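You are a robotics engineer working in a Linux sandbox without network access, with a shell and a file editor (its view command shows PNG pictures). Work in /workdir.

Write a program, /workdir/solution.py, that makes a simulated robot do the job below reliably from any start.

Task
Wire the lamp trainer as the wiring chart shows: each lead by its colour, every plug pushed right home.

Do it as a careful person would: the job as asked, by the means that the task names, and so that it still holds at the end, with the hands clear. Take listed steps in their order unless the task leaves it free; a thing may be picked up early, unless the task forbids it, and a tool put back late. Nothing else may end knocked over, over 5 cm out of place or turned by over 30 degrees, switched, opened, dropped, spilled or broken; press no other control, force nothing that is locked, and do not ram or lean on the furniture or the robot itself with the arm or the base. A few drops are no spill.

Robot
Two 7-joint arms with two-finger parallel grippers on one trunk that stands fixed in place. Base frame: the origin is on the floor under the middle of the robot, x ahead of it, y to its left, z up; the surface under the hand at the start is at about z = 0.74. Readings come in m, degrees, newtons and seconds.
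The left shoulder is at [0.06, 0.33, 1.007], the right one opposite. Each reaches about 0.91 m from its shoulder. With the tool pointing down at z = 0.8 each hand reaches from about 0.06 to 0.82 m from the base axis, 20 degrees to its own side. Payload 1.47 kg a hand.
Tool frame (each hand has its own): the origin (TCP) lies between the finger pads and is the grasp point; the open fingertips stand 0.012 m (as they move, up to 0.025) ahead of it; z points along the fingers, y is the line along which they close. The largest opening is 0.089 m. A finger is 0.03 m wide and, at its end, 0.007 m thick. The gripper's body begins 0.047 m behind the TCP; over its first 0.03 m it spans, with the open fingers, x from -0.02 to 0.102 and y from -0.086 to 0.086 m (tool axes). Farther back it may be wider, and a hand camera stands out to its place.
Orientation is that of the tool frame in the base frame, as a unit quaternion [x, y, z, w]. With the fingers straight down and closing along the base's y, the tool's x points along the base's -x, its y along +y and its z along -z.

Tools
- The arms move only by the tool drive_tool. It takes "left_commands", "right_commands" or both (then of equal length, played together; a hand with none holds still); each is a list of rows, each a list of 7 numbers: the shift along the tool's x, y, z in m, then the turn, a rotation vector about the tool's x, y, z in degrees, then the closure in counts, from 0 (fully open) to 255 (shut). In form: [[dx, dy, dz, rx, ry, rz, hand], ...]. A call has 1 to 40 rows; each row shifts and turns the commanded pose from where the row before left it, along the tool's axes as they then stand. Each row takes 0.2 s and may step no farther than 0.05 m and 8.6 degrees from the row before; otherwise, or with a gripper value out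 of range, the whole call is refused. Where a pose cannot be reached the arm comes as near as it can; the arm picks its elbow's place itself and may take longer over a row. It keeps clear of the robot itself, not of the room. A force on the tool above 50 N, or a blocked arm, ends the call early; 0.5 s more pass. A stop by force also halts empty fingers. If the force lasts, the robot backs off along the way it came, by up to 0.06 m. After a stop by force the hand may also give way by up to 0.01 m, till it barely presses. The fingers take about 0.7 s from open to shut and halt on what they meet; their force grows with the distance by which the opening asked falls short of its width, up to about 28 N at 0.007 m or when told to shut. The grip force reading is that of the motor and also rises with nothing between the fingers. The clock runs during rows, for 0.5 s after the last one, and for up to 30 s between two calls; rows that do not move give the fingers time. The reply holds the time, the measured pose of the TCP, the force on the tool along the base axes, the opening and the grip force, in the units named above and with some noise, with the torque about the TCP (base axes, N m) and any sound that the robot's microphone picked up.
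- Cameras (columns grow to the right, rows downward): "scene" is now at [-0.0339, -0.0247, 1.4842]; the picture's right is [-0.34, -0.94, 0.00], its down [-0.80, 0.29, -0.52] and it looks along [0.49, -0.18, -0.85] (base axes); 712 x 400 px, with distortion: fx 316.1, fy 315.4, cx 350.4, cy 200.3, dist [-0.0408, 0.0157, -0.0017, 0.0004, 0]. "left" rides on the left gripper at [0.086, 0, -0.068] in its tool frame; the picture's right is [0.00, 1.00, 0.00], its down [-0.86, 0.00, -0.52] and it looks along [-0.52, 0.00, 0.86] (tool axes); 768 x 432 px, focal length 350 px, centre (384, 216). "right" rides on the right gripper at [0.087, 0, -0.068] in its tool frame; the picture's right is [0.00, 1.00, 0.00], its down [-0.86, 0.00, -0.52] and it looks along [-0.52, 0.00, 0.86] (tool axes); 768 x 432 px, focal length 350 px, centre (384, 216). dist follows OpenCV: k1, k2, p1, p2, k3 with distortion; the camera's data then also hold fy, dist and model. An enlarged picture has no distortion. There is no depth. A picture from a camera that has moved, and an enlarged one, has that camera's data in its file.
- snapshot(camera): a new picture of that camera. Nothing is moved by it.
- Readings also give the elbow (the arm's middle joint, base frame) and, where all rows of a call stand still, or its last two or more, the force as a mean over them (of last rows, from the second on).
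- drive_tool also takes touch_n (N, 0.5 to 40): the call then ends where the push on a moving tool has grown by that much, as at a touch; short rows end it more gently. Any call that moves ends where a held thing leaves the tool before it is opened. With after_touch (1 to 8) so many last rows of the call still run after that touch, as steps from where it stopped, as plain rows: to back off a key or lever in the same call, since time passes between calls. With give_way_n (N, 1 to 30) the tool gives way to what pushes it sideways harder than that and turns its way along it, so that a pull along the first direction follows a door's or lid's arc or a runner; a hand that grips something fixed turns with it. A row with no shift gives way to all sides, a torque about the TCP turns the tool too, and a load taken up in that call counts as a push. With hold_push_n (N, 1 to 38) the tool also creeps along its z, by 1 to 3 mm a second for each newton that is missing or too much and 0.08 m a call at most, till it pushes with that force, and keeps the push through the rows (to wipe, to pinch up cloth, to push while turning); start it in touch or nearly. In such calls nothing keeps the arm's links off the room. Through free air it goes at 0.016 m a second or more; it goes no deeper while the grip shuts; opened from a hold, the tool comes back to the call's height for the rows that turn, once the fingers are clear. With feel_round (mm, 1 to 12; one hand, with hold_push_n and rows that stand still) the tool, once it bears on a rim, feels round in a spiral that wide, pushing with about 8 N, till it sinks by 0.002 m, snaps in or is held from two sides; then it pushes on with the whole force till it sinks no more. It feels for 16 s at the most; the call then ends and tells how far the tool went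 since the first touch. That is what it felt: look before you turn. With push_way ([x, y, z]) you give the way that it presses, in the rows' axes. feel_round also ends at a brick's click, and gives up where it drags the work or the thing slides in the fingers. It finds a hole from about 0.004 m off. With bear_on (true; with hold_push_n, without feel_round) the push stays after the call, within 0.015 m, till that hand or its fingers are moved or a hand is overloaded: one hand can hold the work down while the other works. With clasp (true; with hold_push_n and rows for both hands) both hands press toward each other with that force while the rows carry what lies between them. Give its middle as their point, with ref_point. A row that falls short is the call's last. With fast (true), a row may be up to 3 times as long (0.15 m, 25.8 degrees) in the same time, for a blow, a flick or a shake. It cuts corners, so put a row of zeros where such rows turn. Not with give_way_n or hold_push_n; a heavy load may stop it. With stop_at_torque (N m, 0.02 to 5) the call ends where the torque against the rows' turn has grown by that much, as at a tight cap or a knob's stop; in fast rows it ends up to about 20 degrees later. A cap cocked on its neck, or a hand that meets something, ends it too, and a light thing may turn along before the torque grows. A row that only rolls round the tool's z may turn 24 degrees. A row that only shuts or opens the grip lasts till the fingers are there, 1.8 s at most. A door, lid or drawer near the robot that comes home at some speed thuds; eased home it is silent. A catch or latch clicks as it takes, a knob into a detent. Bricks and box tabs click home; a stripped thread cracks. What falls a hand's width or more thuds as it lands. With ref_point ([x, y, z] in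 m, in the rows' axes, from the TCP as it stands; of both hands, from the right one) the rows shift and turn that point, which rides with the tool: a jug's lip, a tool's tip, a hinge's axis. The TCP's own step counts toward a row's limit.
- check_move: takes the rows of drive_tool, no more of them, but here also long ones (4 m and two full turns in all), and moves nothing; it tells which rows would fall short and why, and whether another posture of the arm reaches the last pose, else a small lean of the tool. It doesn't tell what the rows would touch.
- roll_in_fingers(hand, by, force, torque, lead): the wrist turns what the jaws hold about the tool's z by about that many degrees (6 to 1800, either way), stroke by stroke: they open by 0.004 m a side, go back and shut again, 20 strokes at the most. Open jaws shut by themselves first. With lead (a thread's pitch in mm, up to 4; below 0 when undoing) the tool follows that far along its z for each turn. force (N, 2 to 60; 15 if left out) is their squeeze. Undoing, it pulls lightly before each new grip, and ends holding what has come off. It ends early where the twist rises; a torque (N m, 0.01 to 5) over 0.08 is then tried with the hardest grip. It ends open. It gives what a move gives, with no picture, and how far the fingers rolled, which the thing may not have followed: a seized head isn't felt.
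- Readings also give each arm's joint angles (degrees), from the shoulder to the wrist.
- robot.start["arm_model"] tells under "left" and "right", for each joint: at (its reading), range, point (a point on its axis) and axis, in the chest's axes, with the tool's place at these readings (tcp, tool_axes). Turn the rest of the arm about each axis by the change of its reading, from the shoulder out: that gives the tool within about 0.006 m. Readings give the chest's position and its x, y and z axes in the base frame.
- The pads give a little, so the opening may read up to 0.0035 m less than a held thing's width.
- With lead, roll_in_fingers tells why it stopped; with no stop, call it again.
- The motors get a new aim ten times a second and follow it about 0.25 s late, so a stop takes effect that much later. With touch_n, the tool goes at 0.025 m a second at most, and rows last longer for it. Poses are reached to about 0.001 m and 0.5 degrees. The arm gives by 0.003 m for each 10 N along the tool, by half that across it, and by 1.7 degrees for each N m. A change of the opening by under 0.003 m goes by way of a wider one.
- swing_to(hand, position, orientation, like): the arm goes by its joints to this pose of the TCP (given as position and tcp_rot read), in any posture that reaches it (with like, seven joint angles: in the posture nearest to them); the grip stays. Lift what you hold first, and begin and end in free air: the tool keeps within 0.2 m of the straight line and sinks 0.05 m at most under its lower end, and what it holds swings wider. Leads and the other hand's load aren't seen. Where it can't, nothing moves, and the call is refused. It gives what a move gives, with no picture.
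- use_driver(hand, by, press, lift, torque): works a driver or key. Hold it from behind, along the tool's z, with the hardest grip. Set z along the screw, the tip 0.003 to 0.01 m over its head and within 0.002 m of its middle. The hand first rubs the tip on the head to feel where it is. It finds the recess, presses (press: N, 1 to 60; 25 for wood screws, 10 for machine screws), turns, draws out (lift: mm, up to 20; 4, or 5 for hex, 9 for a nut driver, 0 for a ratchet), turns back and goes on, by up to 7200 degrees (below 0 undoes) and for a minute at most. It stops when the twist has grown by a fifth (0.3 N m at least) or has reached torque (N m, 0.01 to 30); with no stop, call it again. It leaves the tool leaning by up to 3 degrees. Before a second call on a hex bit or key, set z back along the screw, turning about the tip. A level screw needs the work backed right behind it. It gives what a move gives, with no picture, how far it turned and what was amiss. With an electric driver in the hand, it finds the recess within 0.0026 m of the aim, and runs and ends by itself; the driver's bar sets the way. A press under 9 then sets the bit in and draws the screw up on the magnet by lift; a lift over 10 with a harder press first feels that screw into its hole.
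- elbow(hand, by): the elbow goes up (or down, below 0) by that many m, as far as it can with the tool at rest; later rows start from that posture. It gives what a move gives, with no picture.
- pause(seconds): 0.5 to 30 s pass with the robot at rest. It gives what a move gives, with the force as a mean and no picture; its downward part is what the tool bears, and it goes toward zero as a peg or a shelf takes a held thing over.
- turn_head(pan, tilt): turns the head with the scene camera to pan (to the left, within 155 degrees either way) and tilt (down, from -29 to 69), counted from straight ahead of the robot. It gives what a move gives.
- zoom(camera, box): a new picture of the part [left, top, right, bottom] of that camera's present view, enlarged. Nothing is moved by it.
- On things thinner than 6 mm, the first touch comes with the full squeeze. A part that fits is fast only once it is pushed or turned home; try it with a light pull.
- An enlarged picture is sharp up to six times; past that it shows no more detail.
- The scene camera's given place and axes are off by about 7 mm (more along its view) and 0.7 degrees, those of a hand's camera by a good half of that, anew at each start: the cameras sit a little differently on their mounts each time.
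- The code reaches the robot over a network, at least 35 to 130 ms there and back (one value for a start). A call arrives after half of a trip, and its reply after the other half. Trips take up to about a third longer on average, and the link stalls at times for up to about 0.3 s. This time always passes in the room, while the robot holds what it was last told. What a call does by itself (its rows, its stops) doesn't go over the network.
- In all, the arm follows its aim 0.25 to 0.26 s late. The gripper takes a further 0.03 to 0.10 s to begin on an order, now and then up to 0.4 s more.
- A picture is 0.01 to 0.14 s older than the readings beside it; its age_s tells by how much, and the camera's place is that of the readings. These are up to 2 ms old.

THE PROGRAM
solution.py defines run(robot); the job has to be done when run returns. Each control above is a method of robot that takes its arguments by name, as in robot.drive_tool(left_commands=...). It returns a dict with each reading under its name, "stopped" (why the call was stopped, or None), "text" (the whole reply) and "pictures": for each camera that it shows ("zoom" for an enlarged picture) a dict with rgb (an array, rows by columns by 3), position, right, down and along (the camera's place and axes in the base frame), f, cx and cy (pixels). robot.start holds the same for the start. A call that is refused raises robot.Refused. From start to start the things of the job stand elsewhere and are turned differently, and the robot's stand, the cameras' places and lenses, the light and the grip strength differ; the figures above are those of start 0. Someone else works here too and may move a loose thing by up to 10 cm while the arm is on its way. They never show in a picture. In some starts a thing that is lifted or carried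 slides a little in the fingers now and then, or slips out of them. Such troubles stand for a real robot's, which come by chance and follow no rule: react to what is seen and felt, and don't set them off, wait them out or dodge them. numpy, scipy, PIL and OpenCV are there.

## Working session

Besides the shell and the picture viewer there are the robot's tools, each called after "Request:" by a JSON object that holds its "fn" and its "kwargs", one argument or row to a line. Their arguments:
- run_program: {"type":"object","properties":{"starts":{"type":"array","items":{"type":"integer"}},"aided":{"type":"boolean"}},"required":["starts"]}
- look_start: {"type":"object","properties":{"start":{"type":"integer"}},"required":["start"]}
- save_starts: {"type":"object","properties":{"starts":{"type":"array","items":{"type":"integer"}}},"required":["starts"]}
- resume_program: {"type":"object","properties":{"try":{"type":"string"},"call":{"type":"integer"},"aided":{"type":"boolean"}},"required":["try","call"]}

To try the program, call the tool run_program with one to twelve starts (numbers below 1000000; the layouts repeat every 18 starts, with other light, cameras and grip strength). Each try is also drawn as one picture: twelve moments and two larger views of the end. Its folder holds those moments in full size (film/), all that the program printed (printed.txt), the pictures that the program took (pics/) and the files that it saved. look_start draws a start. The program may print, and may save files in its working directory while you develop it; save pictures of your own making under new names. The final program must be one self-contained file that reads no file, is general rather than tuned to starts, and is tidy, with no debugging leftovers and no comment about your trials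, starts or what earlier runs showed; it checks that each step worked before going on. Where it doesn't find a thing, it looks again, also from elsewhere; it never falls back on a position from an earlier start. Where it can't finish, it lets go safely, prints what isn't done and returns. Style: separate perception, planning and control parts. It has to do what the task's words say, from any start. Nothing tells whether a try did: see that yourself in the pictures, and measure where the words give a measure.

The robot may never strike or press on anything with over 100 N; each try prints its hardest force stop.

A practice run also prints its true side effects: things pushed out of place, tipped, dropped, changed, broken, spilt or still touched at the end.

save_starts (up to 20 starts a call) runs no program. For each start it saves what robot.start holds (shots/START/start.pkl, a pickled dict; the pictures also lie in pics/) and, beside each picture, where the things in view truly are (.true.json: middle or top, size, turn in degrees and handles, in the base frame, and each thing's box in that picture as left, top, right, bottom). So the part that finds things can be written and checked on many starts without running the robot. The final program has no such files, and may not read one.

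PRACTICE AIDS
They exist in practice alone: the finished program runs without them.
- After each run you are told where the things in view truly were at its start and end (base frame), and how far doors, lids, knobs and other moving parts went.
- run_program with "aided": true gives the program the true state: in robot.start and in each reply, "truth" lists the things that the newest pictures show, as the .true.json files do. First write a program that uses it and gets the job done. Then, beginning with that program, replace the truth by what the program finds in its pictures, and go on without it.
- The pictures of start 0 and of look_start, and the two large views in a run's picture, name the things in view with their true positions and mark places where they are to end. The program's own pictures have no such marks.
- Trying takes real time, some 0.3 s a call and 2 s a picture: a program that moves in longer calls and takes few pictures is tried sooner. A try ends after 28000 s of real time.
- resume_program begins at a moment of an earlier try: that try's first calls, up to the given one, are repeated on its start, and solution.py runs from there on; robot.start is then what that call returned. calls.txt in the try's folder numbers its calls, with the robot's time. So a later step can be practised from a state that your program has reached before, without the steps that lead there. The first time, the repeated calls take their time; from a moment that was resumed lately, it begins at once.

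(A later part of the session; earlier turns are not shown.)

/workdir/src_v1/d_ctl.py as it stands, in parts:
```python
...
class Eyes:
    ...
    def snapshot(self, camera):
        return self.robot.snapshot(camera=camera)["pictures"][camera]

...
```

Request:
{"fn": "run_program", "kwargs": {
  "starts": [39,41,47,48,49,51,55,58,62,68,70,71]
}}

```text
start 39: the program ran to its end; ended at 478 s after 286 calls; force stops 0; side effects: none; picture: runs/018_start39/film.png
truly, at the start (base frame, m): red patch lead middle [0.397, -0.037, 0.742]; red test plug middle [0.379, 0.187, 0.746], turned 175.0 degrees; red test plug middle [0.434, -0.263, 0.746], turned -163.0 degrees; yellow patch lead middle [0.402, -0.006, 0.743]; yellow test plug middle [0.407, 0.226, 0.746], turned -2.0 degrees; yellow test plug middle [0.391, -0.237, 0.746], turned 172.0 degrees; black patch lead middle [0.276, 0.077, 0.742]; black test plug middle [0.296, 0.308, 0.746], turned -24.0 degrees; black test plug middle [0.256, -0.154, 0.746], turned 28.0 degrees; blue patch lead middle [0.428, 0.076, 0.743]; blue test plug middle [0.441, 0.308, 0.746], turned -62.0 degrees; blue test plug middle [0.411, -0.155, 0.746], turned -93.0 degrees; green patch lead middle [0.324, 0.031, 0.742]; green test plug middle [0.332, 0.263, 0.746], turned -97.0 degrees; green test plug middle [0.314, -0.201, 0.746], turned 144.0 degrees; lamp trainer middle [0.574, 0.023, 0.807], turned -101.0 degrees
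truly, at the end (base frame, m): red patch lead middle [0.444, 0.243, 0.762]; red test plug middle [0.549, 0.158, 0.785], turned -100.0 degrees; red test plug middle [0.569, 0.258, 0.785], turned -101.0 degrees; yellow patch lead middle [0.431, 0.103, 0.759]; yellow test plug middle [0.559, 0.208, 0.785], turned 101.0 degrees; yellow test plug middle [0.508, -0.042, 0.785], turned 98.0 degrees; black patch lead middle [0.417, -0.017, 0.769]; black test plug middle [0.539, 0.108, 0.785], turned 103.0 degrees; black test plug middle [0.478, -0.192, 0.785], turned -104.0 degrees; blue patch lead middle [0.447, 0.025, 0.769]; blue test plug middle [0.529, 0.058, 0.785], turned -99.0 degrees; blue test plug middle [0.498, -0.092, 0.785], turned -101.0 degrees; green patch lead middle [0.386, -0.054, 0.76]; green test plug middle [0.519, 0.008, 0.785], turned -111.0 degrees; green test plug middle [0.488, -0.142, 0.785], turned -102.0 degrees; plug-in lamp middle [0.56, -0.491, 0.773], turned 90.0 degrees
Setback: the right hand was held up: stopped in row 8 (right hand): the held thing left the tool; the commanded pose is now the measured one.
Wired as the chart shows.

start 41: the program ran to its end; ended at 479 s after 297 calls; force stops 0; side effects: none; picture: runs/018_start41/film.png
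truly, at the start (base frame, m): red patch lead middle [0.361, 0.019, 0.742]; red test plug middle [0.36, 0.251, 0.746], turned 5.0 degrees; red test plug middle [0.364, -0.213, 0.746], turned -170.0 degrees; yellow patch lead middle [0.26, 0.132, 0.742]; yellow test plug middle [0.261, 0.364, 0.746], turned -32.0 degrees; yellow test plug middle [0.26, -0.1, 0.746], turned 85.0 degrees; black patch lead middle [0.208, 0.069, 0.742]; black test plug middle [0.208, 0.301, 0.746], turned -19.0 degrees; black test plug middle [0.209, -0.163, 0.746], turned 33.0 degrees; blue patch lead middle [0.386, 0.138, 0.742]; blue test plug middle [0.376, 0.369, 0.746], turned -46.0 degrees; blue test plug middle [0.437, -0.086, 0.746], turned 58.0 degrees; green patch lead middle [0.323, 0.114, 0.742]; green test plug middle [0.329, 0.345, 0.746], turned -96.0 degrees; green test plug middle [0.316, -0.118, 0.746], turned 144.0 degrees; lamp trainer middle [0.521, 0.083, 0.807], turned -81.0 degrees
truly, at the end (base frame, m): red patch lead middle [0.331, 0.262, 0.764]; red test plug middle [0.433, 0.302, 0.785], turned -79.0 degrees; red test plug middle [0.449, 0.201, 0.785], turned -80.0 degrees; yellow patch lead middle [0.36, 0.107, 0.759]; yellow test plug middle [0.441, 0.251, 0.785], turned -94.0 degrees; yellow test plug middle [0.482, 0.0, 0.785], turned -98.0 degrees; black patch lead middle [0.391, -0.004, 0.765]; black test plug middle [0.458, 0.151, 0.785], turned 111.0 degrees; black test plug middle [0.506, -0.151, 0.785], turned -80.0 degrees; blue patch lead middle [0.384, 0.04, 0.769]; blue test plug middle [0.466, 0.101, 0.785], turned -53.0 degrees; blue test plug middle [0.49, -0.051, 0.785], turned -81.0 degrees; green patch lead middle [0.371, -0.051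, 0.759]; green test plug middle [0.474, 0.05, 0.785], turned -92.0 degrees; green test plug middle [0.498, -0.101, 0.785], turned 99.0 degrees; plug-in lamp middle [0.51, -0.441, 0.773], turned 90.0 degrees
Wired as the chart shows.

start 47: the program ran to its end; ended at 504 s after 291 calls; force stops 1, the hardest at 50 N; side effects: none; picture: runs/018_start47/film.png
truly, at the start (base frame, m): red patch lead middle [0.421, -0.033, 0.742]; red test plug middle [0.391, 0.197, 0.746], turned -18.0 degrees; red test plug middle [0.452, -0.263, 0.746], turned 161.0 degrees; yellow patch lead middle [0.322, 0.053, 0.742]; yellow test plug middle [0.32, 0.285, 0.746], turned -31.0 degrees; yellow test plug middle [0.324, -0.179, 0.746], turned 86.0 degrees; black patch lead middle [0.279, -0.036, 0.742]; black test plug middle [0.271, 0.196, 0.746], turned -17.0 degrees; black test plug middle [0.287, -0.268, 0.746], turned 35.0 degrees; blue patch lead middle [0.441, 0.105, 0.743]; blue test plug middle [0.458, 0.336, 0.746], turned -107.0 degrees; blue test plug middle [0.424, -0.127, 0.746], turned -93.0 degrees; green patch lead middle [0.369, 0.079, 0.742]; green test plug middle [0.364, 0.311, 0.746], turned -93.0 degrees; green test plug middle [0.374, -0.153, 0.746], turned 147.0 degrees; lamp trainer middle [0.601, 0.087, 0.807], turned -102.0 degrees
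truly, at the end (base frame, m): red patch lead middle [0.47, 0.295, 0.762]; red test plug middle [0.6, 0.322, 0.785], turned -47.0 degrees; red test plug middle [0.578, 0.223, 0.785], turned -102.0 degrees; yellow patch lead middle [0.458, 0.169, 0.762]; yellow test plug middle [0.589, 0.272, 0.785], turned -112.0 degrees; yellow test plug middle [0.534, 0.023, 0.785], turned 91.0 degrees; black patch lead middle [0.442, 0.044, 0.771]; black test plug middle [0.567, 0.173, 0.785], turned -115.0 degrees; black test plug middle [0.501, -0.126, 0.785], turned -104.0 degrees; blue patch lead middle [0.425, 0.059, 0.761]; blue test plug middle [0.556, 0.123, 0.785], turned -124.0 degrees; blue test plug middle [0.523, -0.026, 0.785], turned -103.0 degrees; green patch lead middle [0.411, 0.016, 0.761]; green test plug middle [0.545, 0.073, 0.785], turned -118.0 degrees; green test plug middle [0.512, -0.076, 0.785], turned -103.0 degrees; plug-in lamp middle [0.56, -0.491, 0.773], turned 90.0 degrees
Setback: the right hand was held up: stopped in row 2 (right hand): the force on the tool passed its limit at 50 N (the readings are from after the stop); the commanded pose is now the measured one.
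Wired as the chart shows.

start 48: the program ran to its end; ended at 480 s after 287 calls; force stops 0; side effects: none; picture: runs/018_start48/film.png
truly, at the start (base frame, m): red patch lead middle [0.522, -0.005, 0.742]; red test plug middle [0.565, 0.221, 0.746], turned -150.0 degrees; red test plug middle [0.512, -0.236, 0.746], turned 144.0 degrees; yellow patch lead middle [0.368, 0.066, 0.742]; yellow test plug middle [0.368, 0.298, 0.746], turned -16.0 degrees; yellow test plug middle [0.368, -0.166, 0.746], turned 86.0 degrees; black patch lead middle [0.342, -0.016, 0.743]; black test plug middle [0.4, 0.204, 0.746], turned 56.0 degrees; black test plug middle [0.32, -0.247, 0.746], turned -5.0 degrees; blue patch lead middle [0.51, 0.106, 0.742]; blue test plug middle [0.524, 0.337, 0.746], turned 49.0 degrees; blue test plug middle [0.501, -0.126, 0.746], turned -9.0 degrees; green patch lead middle [0.456, 0.015, 0.742]; green test plug middle [0.455, 0.247, 0.746], turned -94.0 degrees; green test plug middle [0.457, -0.217, 0.746], turned 146.0 degrees
truly, at the end (base frame, m): red patch lead middle [0.476, 0.268, 0.762]; red test plug middle [0.601, 0.311, 0.785], turned 32.0 degrees; red test plug middle [0.592, 0.209, 0.785], turned -95.0 degrees; yellow patch lead middle [0.479, 0.142, 0.763]; yellow test plug middle [0.596, 0.26, 0.785], turned 135.0 degrees; yellow test plug middle [0.573, 0.006, 0.785], turned 94.0 degrees; black patch lead middle [0.48, 0.014, 0.771]; black test plug middle [0.587, 0.158, 0.785], turned -121.0 degrees; black test plug middle [0.559, -0.146, 0.785], turned -101.0 degrees; blue patch lead middle [0.461, 0.044, 0.76]; blue test plug middle [0.583, 0.108, 0.785], turned -101.0 degrees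; blue test plug middle [0.569, -0.045, 0.785], turned -95.0 degrees; green patch lead middle [0.452, -0.017, 0.76]; green test plug middle [0.578, 0.057, 0.785], turned -116.0 degrees; green test plug middle [0.564, -0.096, 0.785], turned -95.0 degrees; plug-in lamp middle [0.61, -0.491, 0.773], turned 90.0 degrees
Wired as the chart shows.

start 49: the program ran to its end; ended at 513 s after 304 calls; force stops 0; side effects: none; picture: runs/018_start49/film.png
truly, at the start (base frame, m): red patch lead middle [0.34, 0.054, 0.742]; red test plug middle [0.34, 0.286, 0.746], turned -18.0 degrees; red test plug middle [0.34, -0.178, 0.746], turned 166.0 degrees; yellow patch lead middle [0.272, 0.092, 0.742]; yellow test plug middle [0.269, 0.324, 0.746], turned -31.0 degrees; yellow test plug middle [0.275, -0.14, 0.746], turned 86.0 degrees; black patch lead middle [0.216, 0.026, 0.742]; black test plug middle [0.22, 0.258, 0.746], turned -20.0 degrees; black test plug middle [0.213, -0.206, 0.746], turned 32.0 degrees; blue patch lead middle [0.415, 0.108, 0.742]; blue test plug middle [0.409, 0.34, 0.746], turned -41.0 degrees; blue test plug middle [0.421, -0.124, 0.746], turned 25.0 degrees; green patch lead middle [0.296, 0.021, 0.742]; green test plug middle [0.301, 0.253, 0.746], turned -96.0 degrees; green test plug middle [0.29, -0.211, 0.746], turned 145.0 degrees; lamp trainer middle [0.56, 0.071, 0.807], turned -100.0 degrees
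truly, at the end (base frame, m): red patch lead middle [0.424, 0.289, 0.762]; red test plug middle [0.531, 0.206, 0.785], turned -99.0 degrees; red test plug middle [0.549, 0.307, 0.785], turned -101.0 degrees; yellow patch lead middle [0.413, 0.147, 0.762]; yellow test plug middle [0.54, 0.256, 0.785], turned -109.0 degrees; yellow test plug middle [0.496, 0.005, 0.785], turned -106.0 degrees; black patch lead middle [0.403, 0.021, 0.769]; black test plug middle [0.522, 0.156, 0.785], turned -127.0 degrees; black test plug middle [0.469, -0.145, 0.785], turned 103.0 degrees; blue patch lead middle [0.386, 0.046, 0.76]; blue test plug middle [0.513, 0.106, 0.785], turned -130.0 degrees; blue test plug middle [0.486, -0.045, 0.785], turned -100.0 degrees; green patch lead middle [0.374, -0.001, 0.76]; green test plug middle [0.504, 0.055, 0.785], turned 164.0 degrees; green test plug middle [0.478, -0.095, 0.785], turned -101.0 degrees; plug-in lamp middle [0.51, -0.491, 0.773], turned 90.0 degrees
Setback: the right hand was held up: stopped in row 3 (right hand): the held thing left the tool; the commanded pose is now the measured one.
Wired as the chart shows.

start 51: the program ran to its end; ended at 489 s after 274 calls; force stops 0; side effects: none; picture: runs/018_start51/film.png
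truly, at the start (base frame, m): red patch lead middle [0.525, -0.084, 0.742]; red test plug middle [0.5, 0.146, 0.746], turned -21.0 degrees; red test plug middle [0.549, -0.315, 0.746], turned 164.0 degrees; yellow patch lead middle [0.37, 0.055, 0.742]; yellow test plug middle [0.369, 0.287, 0.746], turned -32.0 degrees; yellow test plug middle [0.371, -0.177, 0.746], turned 86.0 degrees; black patch lead middle [0.312, -0.037, 0.742]; black test plug middle [0.305, 0.195, 0.746], turned -18.0 degrees; black test plug middle [0.32, -0.269, 0.746], turned 35.0 degrees; blue patch lead middle [0.471, -0.011, 0.742]; blue test plug middle [0.491, 0.22, 0.746], turned -48.0 degrees; blue test plug middle [0.452, -0.242, 0.746], turned 18.0 degrees; green patch lead middle [0.413, 0.043, 0.742]; green test plug middle [0.406, 0.275, 0.746], turned -93.0 degrees; green test plug middle [0.419, -0.189, 0.746], turned 147.0 degrees; lamp trainer middle [0.627, 0.016, 0.807], turned -97.0 degrees
truly, at the end (base frame, m): red patch lead middle [0.479, 0.225, 0.762]; red test plug middle [0.591, 0.149, 0.785], turned -96.0 degrees; red test plug middle [0.603, 0.25, 0.785], turned -96.0 degrees; yellow patch lead middle [0.478, 0.086, 0.761]; yellow test plug middle [0.597, 0.199, 0.785], turned -155.0 degrees; yellow test plug middle [0.567, -0.054, 0.785], turned 88.0 degrees; black patch lead middle [0.474, -0.043, 0.769]; black test plug middle [0.585, 0.098, 0.785], turned 89.0 degrees; black test plug middle [0.549, -0.206, 0.785], turned -102.0 degrees; blue patch lead middle [0.456, -0.026, 0.759]; blue test plug middle [0.579, 0.048, 0.785], turned -137.0 degrees; blue test plug middle [0.561, -0.104, 0.785], turned -97.0 degrees; green patch lead middle [0.449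, -0.079, 0.758]; green test plug middle [0.573, -0.003, 0.785], turned -102.0 degrees; green test plug middle [0.555, -0.155, 0.785], turned -97.0 degrees; plug-in lamp middle [0.61, -0.541, 0.773], turned 90.0 degrees
Wired as the chart shows.

start 55: the program ran to its end; ended at 452 s after 263 calls; force stops 0; side effects: none; picture: runs/018_start55/film.png
truly, at the start (base frame, m): red patch lead middle [0.435, 0.0, 0.742]; red test plug middle [0.439, 0.229, 0.746], turned 179.0 degrees; red test plug middle [0.439, -0.231, 0.746], turned 172.0 degrees; yellow patch lead middle [0.354, -0.066, 0.742]; yellow test plug middle [0.363, 0.166, 0.746], turned -31.0 degrees; yellow test plug middle [0.346, -0.298, 0.746], turned 88.0 degrees; black patch lead middle [0.415, -0.077, 0.743]; black test plug middle [0.46, 0.149, 0.746], turned -6.0 degrees; black test plug middle [0.381, -0.306, 0.746], turned 5.0 degrees; blue patch lead middle [0.471, 0.01, 0.742]; blue test plug middle [0.472, 0.242, 0.746], turned -50.0 degrees; blue test plug middle [0.47, -0.222, 0.746], turned 20.0 degrees; green patch lead middle [0.393, 0.025, 0.743]; green test plug middle [0.379, 0.256, 0.746], turned -96.0 degrees; green test plug middle [0.407, -0.207, 0.746], turned -87.0 degrees; lamp trainer middle [0.592, -0.012, 0.807], turned -82.0 degrees
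truly, at the end (base frame, m): red patch lead middle [0.397, 0.151, 0.762]; red test plug middle [0.511, 0.208, 0.785], turned 81.0 degrees; red test plug middle [0.524, 0.107, 0.785], turned -82.0 degrees; yellow patch lead middle [0.43, 0.019, 0.761]; yellow test plug middle [0.517, 0.158, 0.785], turned 115.0 degrees; yellow test plug middle [0.551, -0.095, 0.785], turned -96.0 degrees; black patch lead middle [0.463, -0.098, 0.758]; black test plug middle [0.531, 0.057, 0.785], turned -103.0 degrees; black test plug middle [0.572, -0.247, 0.785], turned -86.0 degrees; blue patch lead middle [0.459, -0.051, 0.767]; blue test plug middle [0.538, 0.006, 0.785], turned 89.0 degrees; blue test plug middle [0.558, -0.146, 0.785], turned -82.0 degrees; green patch lead middle [0.436, -0.129, 0.761]; green test plug middle [0.545, -0.044, 0.785], turned -94.0 degrees; green test plug middle [0.565, -0.196, 0.785], turned 98.0 degrees; plug-in lamp middle [0.61, -0.541, 0.773], turned 90.0 degrees
Wired as the chart shows.

start 58: the program ran to its end; ended at 404 s after 236 calls; force stops 0; side effects: none; picture: runs/018_start58/film.png
truly, at the start (base frame, m): red patch lead middle [0.358, -0.037, 0.742]; red test plug middle [0.414, 0.187, 0.746], turned -33.0 degrees; red test plug middle [0.295, -0.26, 0.746], turned 170.0 degrees; yellow patch lead middle [0.27, 0.072, 0.742]; yellow test plug middle [0.266, 0.304, 0.746], turned -31.0 degrees; yellow test plug middle [0.275, -0.16, 0.746], turned 86.0 degrees; black patch lead middle [0.213, 0.067, 0.742]; black test plug middle [0.207, 0.299, 0.746], turned -18.0 degrees; black test plug middle [0.22, -0.165, 0.746], turned 34.0 degrees; blue patch lead middle [0.438, 0.085, 0.742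]; blue test plug middle [0.447, 0.317, 0.746], turned -45.0 degrees; blue test plug middle [0.429, -0.147, 0.746], turned 21.0 degrees; green patch lead middle [0.332, 0.001, 0.743]; green test plug middle [0.312, 0.232, 0.746], turned -172.0 degrees; green test plug middle [0.352, -0.228, 0.746], turned -112.0 degrees; lamp trainer middle [0.551, 0.086, 0.807], turned -85.0 degrees
truly, at the end (base frame, m): red patch lead middle [0.364, 0.261, 0.762]; red test plug middle [0.489, 0.209, 0.785], turned -84.0 degrees; red test plug middle [0.481, 0.31, 0.785], turned -85.0 degrees; yellow patch lead middle [0.389, 0.125, 0.764]; yellow test plug middle [0.485, 0.26, 0.785], turned -123.0 degrees; yellow test plug middle [0.505, 0.005, 0.785], turned -177.0 degrees; black patch lead middle [0.412, -0.002, 0.772]; black test plug middle [0.493, 0.158, 0.785], turned -93.0 degrees; black test plug middle [0.518, -0.147, 0.785], turned -83.0 degrees; blue patch lead middle [0.387, 0.015, 0.76]; blue test plug middle [0.497, 0.107, 0.785], turned -113.0 degrees; blue test plug middle [0.509, -0.045, 0.785], turned -86.0 degrees; green patch lead middle [0.389, -0.036, 0.761]; green test plug middle [0.501, 0.056, 0.785], turned -110.0 degrees; green test plug middle [0.513, -0.096, 0.785], turned -86.0 degrees; plug-in lamp middle [0.51, -0.491, 0.773], turned 90.0 degrees
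Wired as the chart shows.

start 62: the program ran to its end; ended at 547 s after 328 calls; force stops 0; side effects: none; picture: runs/018_start62/film.png
truly, at the start (base frame, m): red patch lead middle [0.341, -0.037, 0.742]; red test plug middle [0.334, 0.195, 0.746], turned -25.0 degrees; red test plug middle [0.347, -0.268, 0.746], turned 160.0 degrees; yellow patch lead middle [0.261, -0.042, 0.742]; yellow test plug middle [0.261, 0.19, 0.746], turned -32.0 degrees; yellow test plug middle [0.262, -0.274, 0.746], turned 86.0 degrees; black patch lead middle [0.211, -0.043, 0.742]; black test plug middle [0.206, 0.189, 0.746], turned -18.0 degrees; black test plug middle [0.217, -0.275, 0.746], turned 34.0 degrees; blue patch lead middle [0.379, -0.032, 0.742]; blue test plug middle [0.377, 0.2, 0.746], turned -42.0 degrees; blue test plug middle [0.38, -0.264, 0.746], turned 23.0 degrees; green patch lead middle [0.298, -0.02, 0.742]; green test plug middle [0.289, 0.212, 0.746], turned -92.0 degrees; green test plug middle [0.307, -0.252, 0.746], turned 148.0 degrees; lamp trainer middle [0.471, -0.039, 0.807], turned -89.0 degrees
truly, at the end (base frame, m): red patch lead middle [0.296, 0.147, 0.762]; red test plug middle [0.416, 0.19, 0.785], turned -96.0 degrees; red test plug middle [0.417, 0.088, 0.785], turned -88.0 degrees; yellow patch lead middle [0.314, 0.011, 0.76]; yellow test plug middle [0.416, 0.139, 0.785], turned -118.0 degrees; yellow test plug middle [0.421, -0.116, 0.785], turned -110.0 degrees; black patch lead middle [0.331, -0.103, 0.772]; black test plug middle [0.418, 0.037, 0.785], turned -101.0 degrees; black test plug middle [0.424, -0.269, 0.785], turned -87.0 degrees; blue patch lead middle [0.344, -0.081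, 0.761]; blue test plug middle [0.419, -0.014, 0.785], turned -81.0 degrees; blue test plug middle [0.422, -0.167, 0.785], turned -89.0 degrees; green patch lead middle [0.317, -0.126, 0.761]; green test plug middle [0.42, -0.065, 0.785], turned 61.0 degrees; green test plug middle [0.423, -0.218, 0.785], turned 91.0 degrees; plug-in lamp middle [0.51, -0.591, 0.773], turned 90.0 degrees
Setback: something lies under the fingers at the blue plug.
Setback: the left hand was held up: stopped in row 9 (left hand): the held thing left the tool; the commanded pose is now the measured one.
Wired as the chart shows.

start 68: the program ran to its end; ended at 428 s after 242 calls; force stops 0; side effects: none; picture: runs/018_start68/film.png
truly, at the start (base frame, m): red patch lead middle [0.312, -0.023, 0.744]; red test plug middle [0.324, 0.207, 0.746], turned -25.0 degrees; red test plug middle [0.321, -0.255, 0.746], turned 167.0 degrees; yellow patch lead middle [0.31, -0.025, 0.743]; yellow test plug middle [0.277, 0.203, 0.746], turned -175.0 degrees; yellow test plug middle [0.352, -0.252, 0.746], turned -172.0 degrees; black patch lead middle [0.23, 0.04, 0.742]; black test plug middle [0.208, 0.271, 0.746], turned -14.0 degrees; black test plug middle [0.253, -0.191, 0.746], turned 38.0 degrees; blue patch lead middle [0.358, 0.088, 0.746]; blue test plug middle [0.348, 0.32, 0.746], turned 179.0 degrees; blue test plug middle [0.382, -0.142, 0.746], turned -173.0 degrees; green patch lead middle [0.35, 0.088, 0.742]; green test plug middle [0.399, 0.314, 0.746], turned -64.0 degrees; green test plug middle [0.297, -0.138, 0.746], turned 119.0 degrees; lamp trainer middle [0.536, 0.089, 0.807], turned -83.0 degrees
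truly, at the end (base frame, m): red patch lead middle [0.352, 0.274, 0.765]; red test plug middle [0.455, 0.31, 0.785], turned 97.0 degrees; red test plug middle [0.468, 0.209, 0.785], turned -82.0 degrees; yellow patch lead middle [0.383, 0.096, 0.769]; yellow test plug middle [0.462, 0.26, 0.785], turned 157.0 degrees; yellow test plug middle [0.495, 0.007, 0.785], turned 100.0 degrees; black patch lead middle [0.4, -0.005, 0.776]; black test plug middle [0.475, 0.159, 0.785], turned -118.0 degrees; black test plug middle [0.514, -0.145, 0.785], turned 98.0 degrees; blue patch lead middle [0.378, 0.006, 0.763]; blue test plug middle [0.482, 0.108, 0.785], turned 97.0 degrees; blue test plug middle [0.501, -0.044, 0.785], turned -82.0 degrees; green patch lead middle [0.385, -0.01, 0.765]; green test plug middle [0.488, 0.057, 0.785], turned -85.0 degrees; green test plug middle [0.508, -0.094, 0.785], turned 97.0 degrees; plug-in lamp middle [0.51, -0.491, 0.773], turned 90.0 degrees
Wired as the chart shows.

start 70: the program ran to its end; ended at 455 s after 253 calls; force stops 0; side effects: none; picture: runs/018_start70/film.png
truly, at the start (base frame, m): red patch lead middle [0.325, -0.053, 0.742]; red test plug middle [0.332, 0.177, 0.746], turned 1.0 degrees; red test plug middle [0.349, -0.282, 0.746], turned -175.0 degrees; yellow patch lead middle [0.331, -0.124, 0.743]; yellow test plug middle [0.347, 0.106, 0.746], turned -7.0 degrees; yellow test plug middle [0.317, -0.352, 0.746], turned -175.0 degrees; black patch lead middle [0.211, -0.089, 0.742]; black test plug middle [0.212, 0.143, 0.746], turned -20.0 degrees; black test plug middle [0.211, -0.321, 0.746], turned 33.0 degrees; blue patch lead middle [0.363, -0.006, 0.742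]; blue test plug middle [0.362, 0.226, 0.746], turned -29.0 degrees; blue test plug middle [0.364, -0.238, 0.746], turned 42.0 degrees; green patch lead middle [0.279, -0.121, 0.742]; green test plug middle [0.287, 0.111, 0.746], turned -96.0 degrees; green test plug middle [0.271, -0.353, 0.746], turned 144.0 degrees; lamp trainer middle [0.477, -0.054, 0.807], turned -93.0 degrees
truly, at the end (base frame, m): red patch lead middle [0.315, 0.143, 0.762]; red test plug middle [0.437, 0.178, 0.785], turned -57.0 degrees; red test plug middle [0.432, 0.076, 0.785], turned -92.0 degrees; yellow patch lead middle [0.324, 0.007, 0.76]; yellow test plug middle [0.435, 0.127, 0.785], turned 100.0 degrees; yellow test plug middle [0.422, -0.128, 0.785], turned -157.0 degrees; black patch lead middle [0.328, -0.114, 0.77]; black test plug middle [0.429, 0.025, 0.785], turned 143.0 degrees; black test plug middle [0.414, -0.28, 0.785], turned -92.0 degrees; blue patch lead middle [0.318, -0.094, 0.765]; blue test plug middle [0.427, -0.026, 0.785], turned -96.0 degrees; blue test plug middle [0.419, -0.179, 0.785], turned -93.0 degrees; green patch lead middle [0.301, -0.148, 0.761]; green test plug middle [0.424, -0.077, 0.785], turned -106.0 degrees; green test plug middle [0.416, -0.23, 0.785], turned -93.0 degrees; plug-in lamp middle [0.51, -0.591, 0.773], turned 90.0 degrees
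Wired as the chart shows.

start 71: the program ran to its end; ended at 460 s after 257 calls; force stops 0; side effects: none; picture: runs/018_start71/film.png
truly, at the start (base frame, m): red patch lead middle [0.444, -0.035, 0.743]; red test plug middle [0.386, 0.189, 0.746], turned 13.0 degrees; red test plug middle [0.489, -0.261, 0.746], turned 103.0 degrees; yellow patch lead middle [0.317, 0.044, 0.742]; yellow test plug middle [0.319, 0.276, 0.746], turned -32.0 degrees; yellow test plug middle [0.315, -0.188, 0.746], turned 85.0 degrees; black patch lead middle [0.259, 0.065, 0.742]; black test plug middle [0.264, 0.297, 0.746], turned -21.0 degrees; black test plug middle [0.255, -0.167, 0.746], turned 32.0 degrees; blue patch lead middle [0.417, 0.094, 0.742]; blue test plug middle [0.42, 0.323, 0.746], turned -4.0 degrees; blue test plug middle [0.411, -0.134, 0.746], turned 174.0 degrees; green patch lead middle [0.368, 0.065, 0.742]; green test plug middle [0.383, 0.297, 0.746], turned -152.0 degrees; green test plug middle [0.352, -0.166, 0.746], turned 148.0 degrees; lamp trainer middle [0.537, 0.055, 0.807], turned -95.0 degrees
truly, at the end (base frame, m): red patch lead middle [0.402, 0.281, 0.764]; red test plug middle [0.507, 0.288, 0.785], turned -94.0 degrees; red test plug middle [0.497, 0.186, 0.785], turned -95.0 degrees; yellow patch lead middle [0.387, 0.12, 0.759]; yellow test plug middle [0.502, 0.237, 0.785], turned -137.0 degrees; yellow test plug middle [0.479, -0.017, 0.785], turned 100.0 degrees; black patch lead middle [0.386, -0.009, 0.767]; black test plug middle [0.493, 0.135, 0.785], turned -112.0 degrees; black test plug middle [0.465, -0.169, 0.785], turned -97.0 degrees; blue patch lead middle [0.399, 0.005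, 0.76]; blue test plug middle [0.488, 0.085, 0.785], turned -89.0 degrees; blue test plug middle [0.474, -0.068, 0.785], turned -95.0 degrees; green patch lead middle [0.369, -0.021, 0.761]; green test plug middle [0.483, 0.034, 0.785], turned -74.0 degrees; green test plug middle [0.469, -0.118, 0.785], turned -95.0 degrees; plug-in lamp middle [0.56, -0.491, 0.773], turned 90.0 degrees
Wired as the chart shows.
```

```bash
cd /workdir; ls runs/018_start47; grep -n -i "limit\|stopped" runs/018_start47/calls.txt | head; head -c 1500 runs/018_start47/calls.txt; echo; wc runs/018_start47/calls.txt; ls runs/018_start47/film
```

```text
calls.txt
film
film.png
pics
printed.txt
solution.py
1 2.4 s drive_tool
2 5.2 s drive_tool
3 6.4 s turn_head
4 6.5 s snapshot
5 6.6 s zoom
6 7.0 s zoom
7 7.2 s zoom
8 10.4 s drive_tool
9 10.5 s snapshot
10 13.2 s drive_tool
11 13.3 s snapshot
12 17.6 s drive_tool
13 17.7 s snapshot
14 21.0 s drive_tool
15 21.1 s snapshot
16 23.6 s drive_tool
17 23.7 s snapshot
18 26.9 s drive_tool
19 32.2 s swing_to
20 35.8 s drive_tool
21 35.9 s snapshot
22 38.8 s drive_tool
23 38.9 s snapshot
24 41.8 s drive_tool
25 41.8 s snapshot
26 45.4 s drive_tool
27 45.5 s snapshot
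28 48.2 s drive_tool
29 48.2 s snapshot
30 52.2 s drive_tool
31 52.3 s zoom
32 52.4 s zoom
33 52.5 s zoom
34 54.9 s check_move
35 58.3 s drive_tool
36 58.4 s zoom
37 60.6 s drive_tool
38 61.8 s drive_tool
39 63.5 s drive_tool
40 64.7 s drive_tool
41 70.0 s drive_tool
42 70.1 s zoom
43 71.7 s drive_tool
44 72.9 s drive_tool
45 77.6 s drive_tool
46 79.0 s drive_tool
47 80.2 s drive_tool
48 83.2 s drive_tool
49 84.3 s swing_to
50 84.4 s zoom
51 84.5 s zoom
52 87.3 s check_move
53 90.5 s drive_tool
54 90.5 s zoom
55 92.8 s drive_tool
56 93.9 s drive_tool
57 95.6 s drive_tool
58 97.0 s drive_tool
59 102.2 s drive_tool
60 102.3 s zoom
61 104.0 s drive_tool
62 105.2 s drive_tool
63 106.3 s drive_tool
64 107.5 s drive_tool
65 112.1 s drive_tool
66 113.2 s drive_tool
67 114.4 s drive_tool
68 117.2 s drive_tool
69 117.3 s zoom
70 117.4 s zoom
71 117.6 s zoom
72 120.0 s check_move
73 123.3 s drive_tool
74 123.4 s zoom
75 125.6 s drive_tool
76 126.8 s drive_tool
77 128.0 s drive_tool
78 
 291 1164 6079 runs/018_start47/calls.txt
00_0s.png
01_21s.png
02_45s.png
03_70s.png
04_96s.png
05_127s.png
06_172s.png
07_213s.png
08_265s.png
09_330s.png
10_412s.png
11_504s.png
```

View /workdir/runs/018_start47/film.png

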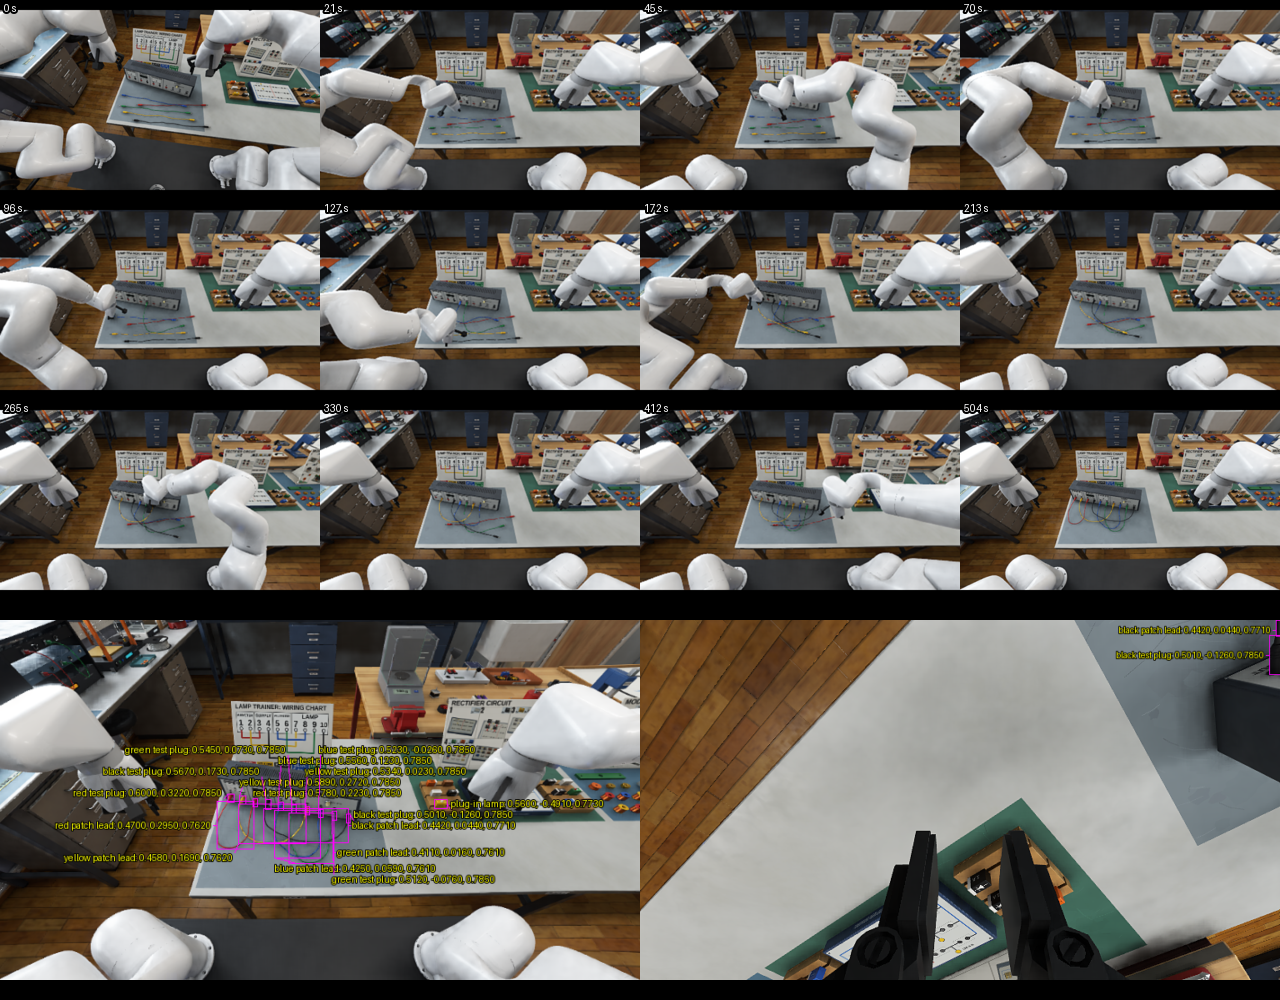

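```bash
cd /workdir && awk '{printf "%s:%s:%s ", $1,$2,substr($4,1,2); if ($4=="check_move") printf "\n"}' runs/018_start47/calls.txt | tail -n +5; echo; ls runs/018_start47/pics/*.png | xargs -n1 basename | tr '\n' ' '
```

```text
93:156.9:dr 94:157.0:zo 95:159.2:dr 96:160.4:dr 97:161.6:dr 98:163.3:dr 99:164.5:dr 100:170.9:dr 101:171.0:zo 102:172.4:dr 103:173.6:dr 104:174.8:dr 105:179.6:dr 106:180.8:dr 107:181.9:dr 108:184.7:dr 109:184.8:zo 110:184.9:zo 111:185.2:zo 112:187.9:ch 
113:191.7:dr 114:192.0:zo 115:194.2:dr 116:195.4:dr 117:197.2:dr 118:198.5:dr 119:199.6:dr 120:202.0:dr 121:203.4:dr 122:204.6:dr 123:206.0:dr 124:209.4:dr 125:209.5:zo 126:209.6:zo 127:209.9:zo 128:212.9:ch 
129:217.3:dr 130:217.4:zo 131:220.6:dr 132:221.8:dr 133:223.5:dr 134:224.7:dr 135:225.7:dr 136:226.9:dr 137:228.3:dr 138:229.5:dr 139:230.7:dr 140:234.7:dr 141:234.8:zo 142:234.9:zo 143:235.2:zo 144:237.9:ch 
145:242.3:dr 146:242.3:zo 147:244.6:dr 148:245.8:dr 149:246.9:dr 150:248.6:dr 151:250.4:dr 152:256.2:dr 153:256.3:zo 154:257.9:dr 155:259.1:dr 156:260.3:dr 157:264.8:dr 158:266.0:dr 159:267.2:dr 160:270.5:dr 161:270.6:zo 162:270.7:zo 163:271.0:zo 164:273.9:ch 
165:277.5:dr 166:277.6:zo 167:279.8:dr 168:281.0:dr 169:282.7:dr 170:283.9:dr 171:284.9:dr 172:286.2:dr 173:287.6:dr 174:288.8:dr 175:290.0:dr 176:292.8:dr 177:292.9:zo 178:293.0:zo 179:293.3:zo 180:295.9:ch 
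181:299.1:dr 182:299.2:zo 183:301.4:dr 184:302.6:dr 185:304.4:dr 186:305.7:dr 187:310.5:dr 188:310.6:zo 189:312.3:dr 190:313.5:dr 191:314.6:dr 192:315.9:dr 193:320.3:dr 194:321.5:dr 195:322.7:dr 196:325.9:dr 197:327.3:sw 198:327.4:zo 199:327.5:zo 200:327.8:zo 201:330.1:ch 
202:333.1:dr 203:333.1:zo 204:335.3:dr 205:336.5:dr 206:337.7:dr 207:339.4:dr 208:340.6:dr 209:345.3:dr 210:345.4:zo 211:347.1:dr 212:348.2:dr 213:349.4:dr 214:350.6:dr 215:355.3:dr 216:356.5:dr 217:357.8:dr 218:360.7:dr 219:361.9:sw 220:362.1:zo 221:362.2:zo 222:362.5:zo 223:364.8:ch 
224:368.2:dr 225:368.2:zo 226:370.5:dr 227:371.7:dr 228:372.9:dr 229:374.1:dr 230:375.8:dr 231:377.0:dr 232:382.0:dr 233:382.1:zo 234:383.7:dr 235:384.9:dr 236:386.1:dr 237:390.9:dr 238:392.1:dr 239:393.2:dr 240:395.8:dr 241:397.1:sw 242:397.2:zo 243:397.3:zo 244:397.6:zo 245:399.9:ch 
246:400.0:ch 
247:403.2:dr 248:403.3:zo 249:405.5:dr 250:406.7:dr 251:408.4:dr 252:409.6:dr 253:412.2:dr 254:427.0:dr 255:431.6:dr 256:438.8:dr 257:438.9:zo 258:440.5:dr 259:441.7:dr 260:442.9:dr 261:444.1:dr 262:448.7:dr 263:449.9:dr 264:451.1:dr 265:455.2:dr 266:456.6:sw 267:456.7:zo 268:456.8:zo 269:457.3:zo 270:459.0:ch 
271:459.1:ch 
272:466.7:dr 273:468.3:dr 274:468.4:zo 275:470.5:dr 276:471.7:dr 277:473.4:dr 278:474.6:dr 279:484.0:dr 280:485.6:dr 281:485.6:zo 282:487.3:dr 283:488.5:dr 284:493.6:dr 285:494.8:dr 286:496.0:dr 287:498.8:dr 288:503.2:sw 289:503.3:zo 290:503.4:zo 291:503.8:zo 
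000_left.png 000_right.png 000_scene.png 005_scene.png 006_zoom.png 007_zoom.png 008_zoom.png 010_left.png 013_left.png 015_left.png 018_left.png 020_left.png 026_right.png 029_right.png 031_right.png 034_right.png 036_right.png 039_zoom.png 040_zoom.png 041_zoom.png 045_zoom.png 053_zoom.png 063_zoom.png 064_zoom.png 068_zoom.png 076_zoom.png 086_zoom.png 087_zoom.png 088_zoom.png 092_zoom.png 101_zoom.png 110_zoom.png 111_zoom.png 112_zoom.png 116_zoom.png 124_zoom.png 134_zoom.png 135_zoom.png 136_zoom.png 140_zoom.png 152_zoom.png 153_zoom.png 154_zoom.png 158_zoom.png 170_zoom.png 171_zoom.png 172_zoom.png 176_zoom.png 184_zoom.png 193_zoom.png 194_zoom.png 195_zoom.png 198_zoom.png 210_zoom.png 211_zoom.png 212_zoom.png 216_zoom.png 222_zoom.png 233_zoom.png 234_zoom.png 235_zoom.png 239_zoom.png 246_zoom.png 257_zoom.png 258_zoom.png 259_zoom.png 263_zoom.png 271_zoom.png 281_zoom.png 282_zoom.png 283_zoom.png 287_zoom.png 298_zoom.png 308_zoom.png 309_zoom.png 310_zoom.png 316_zoom.png 323_zoom.png 332_zoom.png 333_zoom.png 334_zoom.png 
```

```bash
cd /workdir && cat > tmp/m47.py <<'EOF'
import cv2,numpy as np
ims=[]
for n in (134,140,152,158,170,176,193,198,210):
    im=cv2.imread(f'runs/018_start47/pics/{n:03d}_zoom.png'); im=cv2.resize(im,(640,360)); cv2.putText(im,str(n),(10,30),0,1,(0,0,255),2); ims.append(im)
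while len(ims)%2: ims.append(np.zeros_like(ims[0]))
cv2.imwrite('tmp/m47.png',np.vstack([np.hstack(ims[i:i+2]) for i in range(0,len(ims),2)]))
EOF
python3 tmp/m47.py; cat runs/018_start47/printed.txt; cp solution.py tmp/final_v1.py
```

```text
Setback: the right hand was held up: stopped in row 2 (right hand): the force on the tool passed its limit at 50 N (the readings are from after the stop); the commanded pose is now the measured one.
Wired as the chart shows.
```

View /workdir/tmp/m47.png

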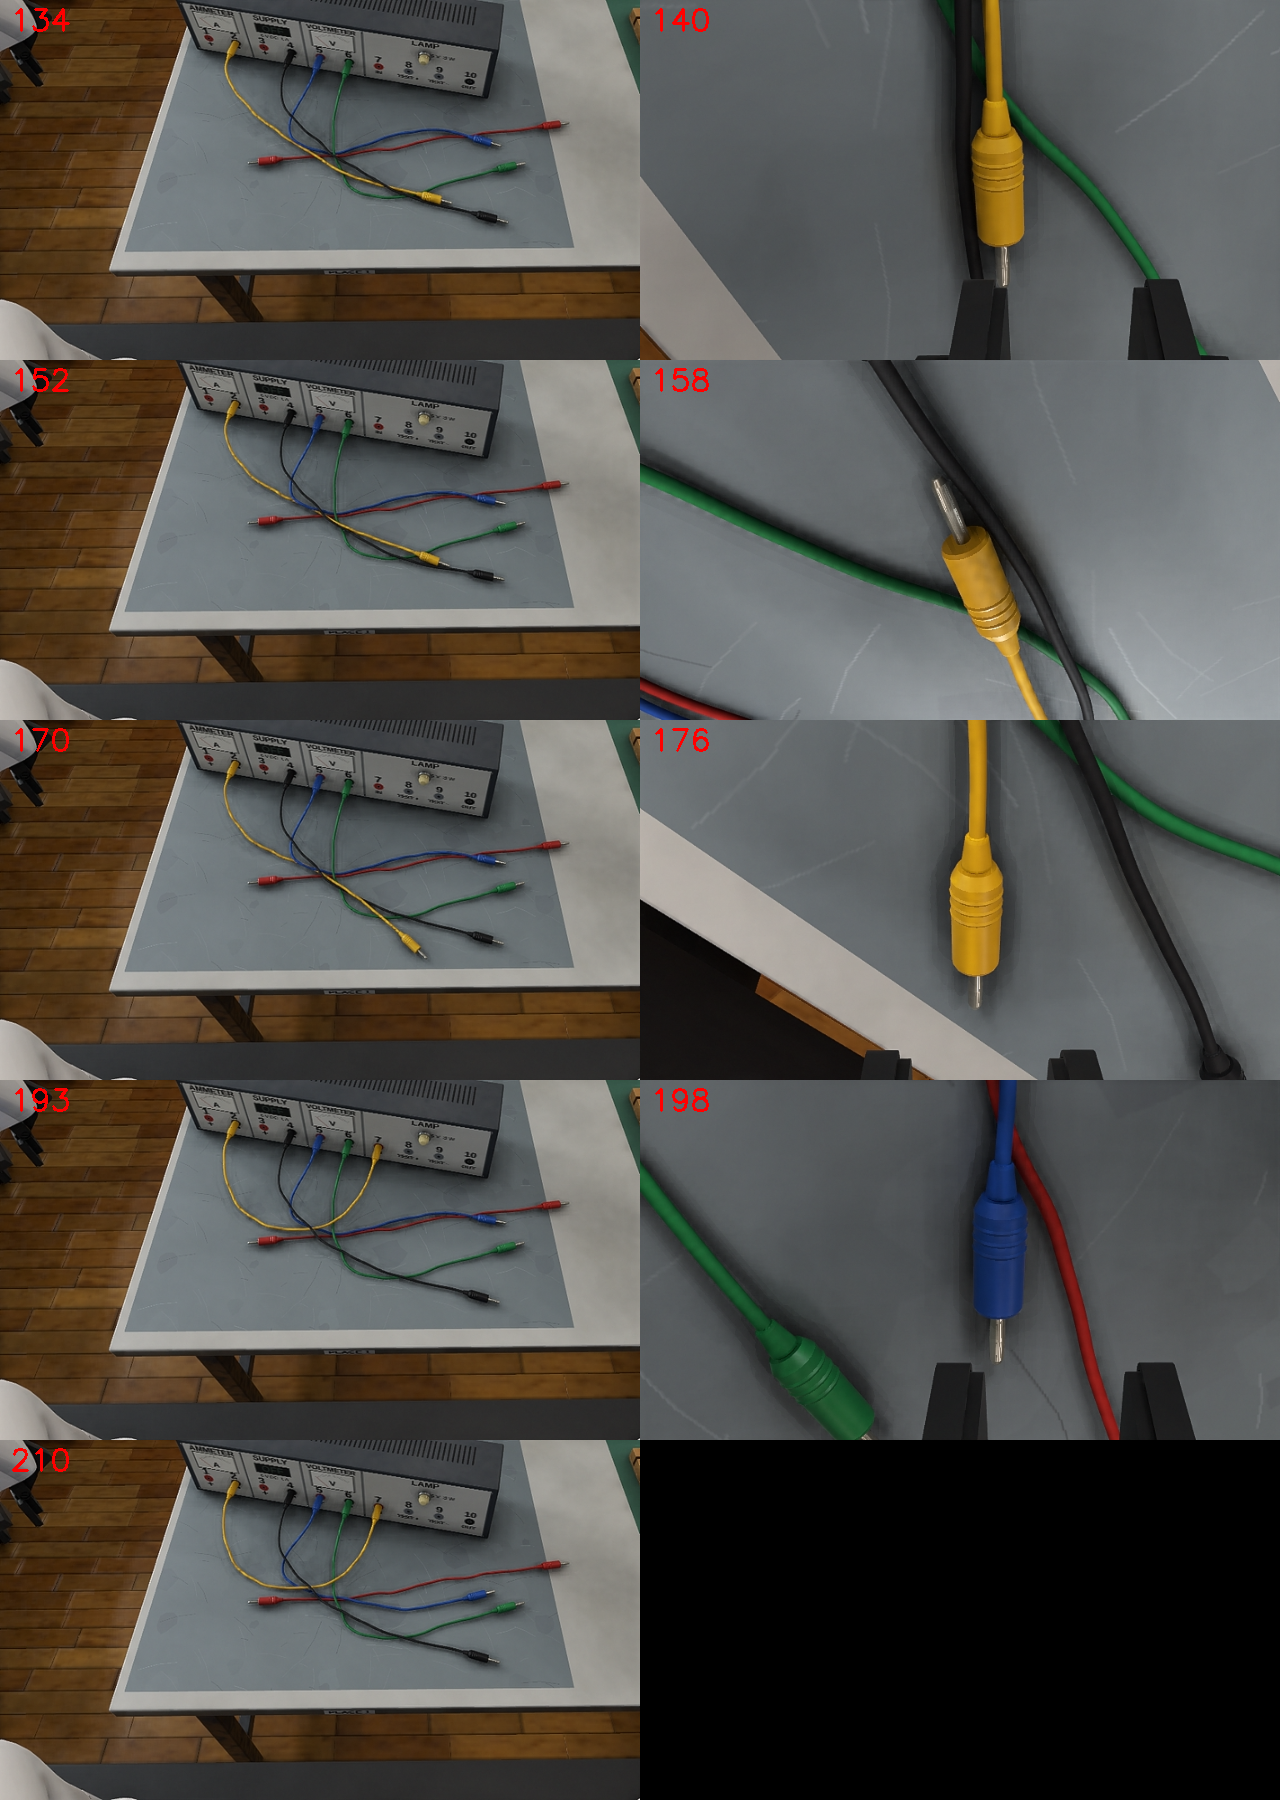

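```bash
cd /workdir && cat > solution.py <<'EOF'
def run(robot):
    print(robot.start["text"])
    for camera in ("scene", "right"):
        robot.snapshot(camera=camera)
EOF
```

```text
(no output)
```

Request:
{"fn": "resume_program", "kwargs": {
  "try": "018_start47",
  "call": 119
}}

```text
start 47: the program ran to its end; ended at 200 s after 2 calls; force stops 1, the hardest at 50 N; side effects: lt yellow lead b is still touched; picture: runs/019_start47/film.png
truly, at the start (base frame, m): red patch lead middle [0.421, -0.033, 0.742]; red test plug middle [0.391, 0.197, 0.746], turned -18.0 degrees; red test plug middle [0.452, -0.263, 0.746], turned 161.0 degrees; yellow patch lead middle [0.322, 0.053, 0.742]; yellow test plug middle [0.32, 0.285, 0.746], turned -31.0 degrees; yellow test plug middle [0.324, -0.179, 0.746], turned 86.0 degrees; black patch lead middle [0.279, -0.036, 0.742]; black test plug middle [0.271, 0.196, 0.746], turned -17.0 degrees; black test plug middle [0.287, -0.268, 0.746], turned 35.0 degrees; blue patch lead middle [0.441, 0.105, 0.743]; blue test plug middle [0.458, 0.336, 0.746], turned -107.0 degrees; blue test plug middle [0.424, -0.127, 0.746], turned -93.0 degrees; green patch lead middle [0.369, 0.079, 0.742]; green test plug middle [0.364, 0.311, 0.746], turned -93.0 degrees; green test plug middle [0.374, -0.153, 0.746], turned 147.0 degrees; lamp trainer middle [0.601, 0.087, 0.807], turned -102.0 degrees
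truly, at the end (base frame, m): red patch lead middle [0.421, -0.033, 0.742]; red test plug middle [0.391, 0.197, 0.746], turned -99.0 degrees; red test plug middle [0.452, -0.263, 0.746], turned 138.0 degrees; yellow patch lead middle [0.428, 0.144, 0.756]; yellow test plug middle [0.589, 0.272, 0.785], turned -98.0 degrees; yellow test plug middle [0.328, -0.061, 0.754], turned 173.0 degrees; black patch lead middle [0.395, 0.067, 0.758]; black test plug middle [0.567, 0.173, 0.785], turned -96.0 degrees; black test plug middle [0.3, -0.136, 0.746], turned 160.0 degrees; blue patch lead middle [0.441, 0.054, 0.753]; blue test plug middle [0.556, 0.123, 0.785], turned -108.0 degrees; blue test plug middle [0.423, -0.151, 0.746], turned 164.0 degrees; green patch lead middle [0.385, 0.012, 0.751]; green test plug middle [0.545, 0.073, 0.785], turned -108.0 degrees; green test plug middle [0.378, -0.181, 0.746], turned -171.0 degrees; lamp trainer middle [0.601, 0.087, 0.807], turned -102.0 degrees
clock: 199.6
left_position: [0.3303, 0.3993, 1.0516]
left_tcp_rot: [-0.34, 0.941, -0.001, -0.001]
left_force: [-0.9, -0.5, -1.4]
left_wrist_torque: [0.01, 0.0, 0.02]
left_width: 0.0249
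left_grip_force: 0.0
left_joint angles: [49.9, -58.1, -38.4, 134.4, -31.8, 96.1, -116.9]
left_elbow: [-0.0607, 0.524, 1.1989]
right_position: [0.3236, -0.0581, 0.7753]
right_tcp_rot: [0.796, 0.594, 0.07, 0.09]
right_force: [-0.3, 0.2, 0.5]
right_wrist_torque: [0.0, -0.04, -0.01]
right_width: 0.0123
right_grip_force: 27.8
right_joint angles: [10.6, 5.5, 36.4, 150.4, -39.3, 23.9, 9.2]
right_elbow: [0.1261, -0.2882, 1.2937]
right joints allow a turn about the tool's z of: [170.0, -200.0]
chest position: [0.0, 0.0001, 1.0073]
chest axes: [[1.0, 0.0, 0.0001], [0.0, 1.0, 0.0], [-0.0001, 0.0, 1.0]]
head pan, tilt: [0.0, 49.9]
stops so far: 1, the hardest at 50 N
stopped in row 2 (right hand): the force on the tool passed its limit at 50 N (the readings are from after the stop); the commanded pose is now the measured one
```

```bash
cd /workdir && cp tmp/final_v1.py solution.py && ls -d runs/019* && ls runs/019*/pics | tail
```

```text
runs/019_start47
147_scene.json
147_scene.png
148_right.json
148_right.png
```

```bash
cd /workdir && cat > solution.py <<'EOF'
def run(robot):
    keep = lambda text: [l for l in text.split("\n") if not l.startswith(("left", "chest", "head"))]
    print(keep(robot.start["text"]))
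    robot.snapshot(camera="right")
    for _ in range(2):
        print(keep(robot.drive_tool(right_commands=[[0, 0, 0, 0, 0, 0, 255]] * 2)["text"]))
        robot.snapshot(camera="right")
EOF
```

```text
(no output)
```

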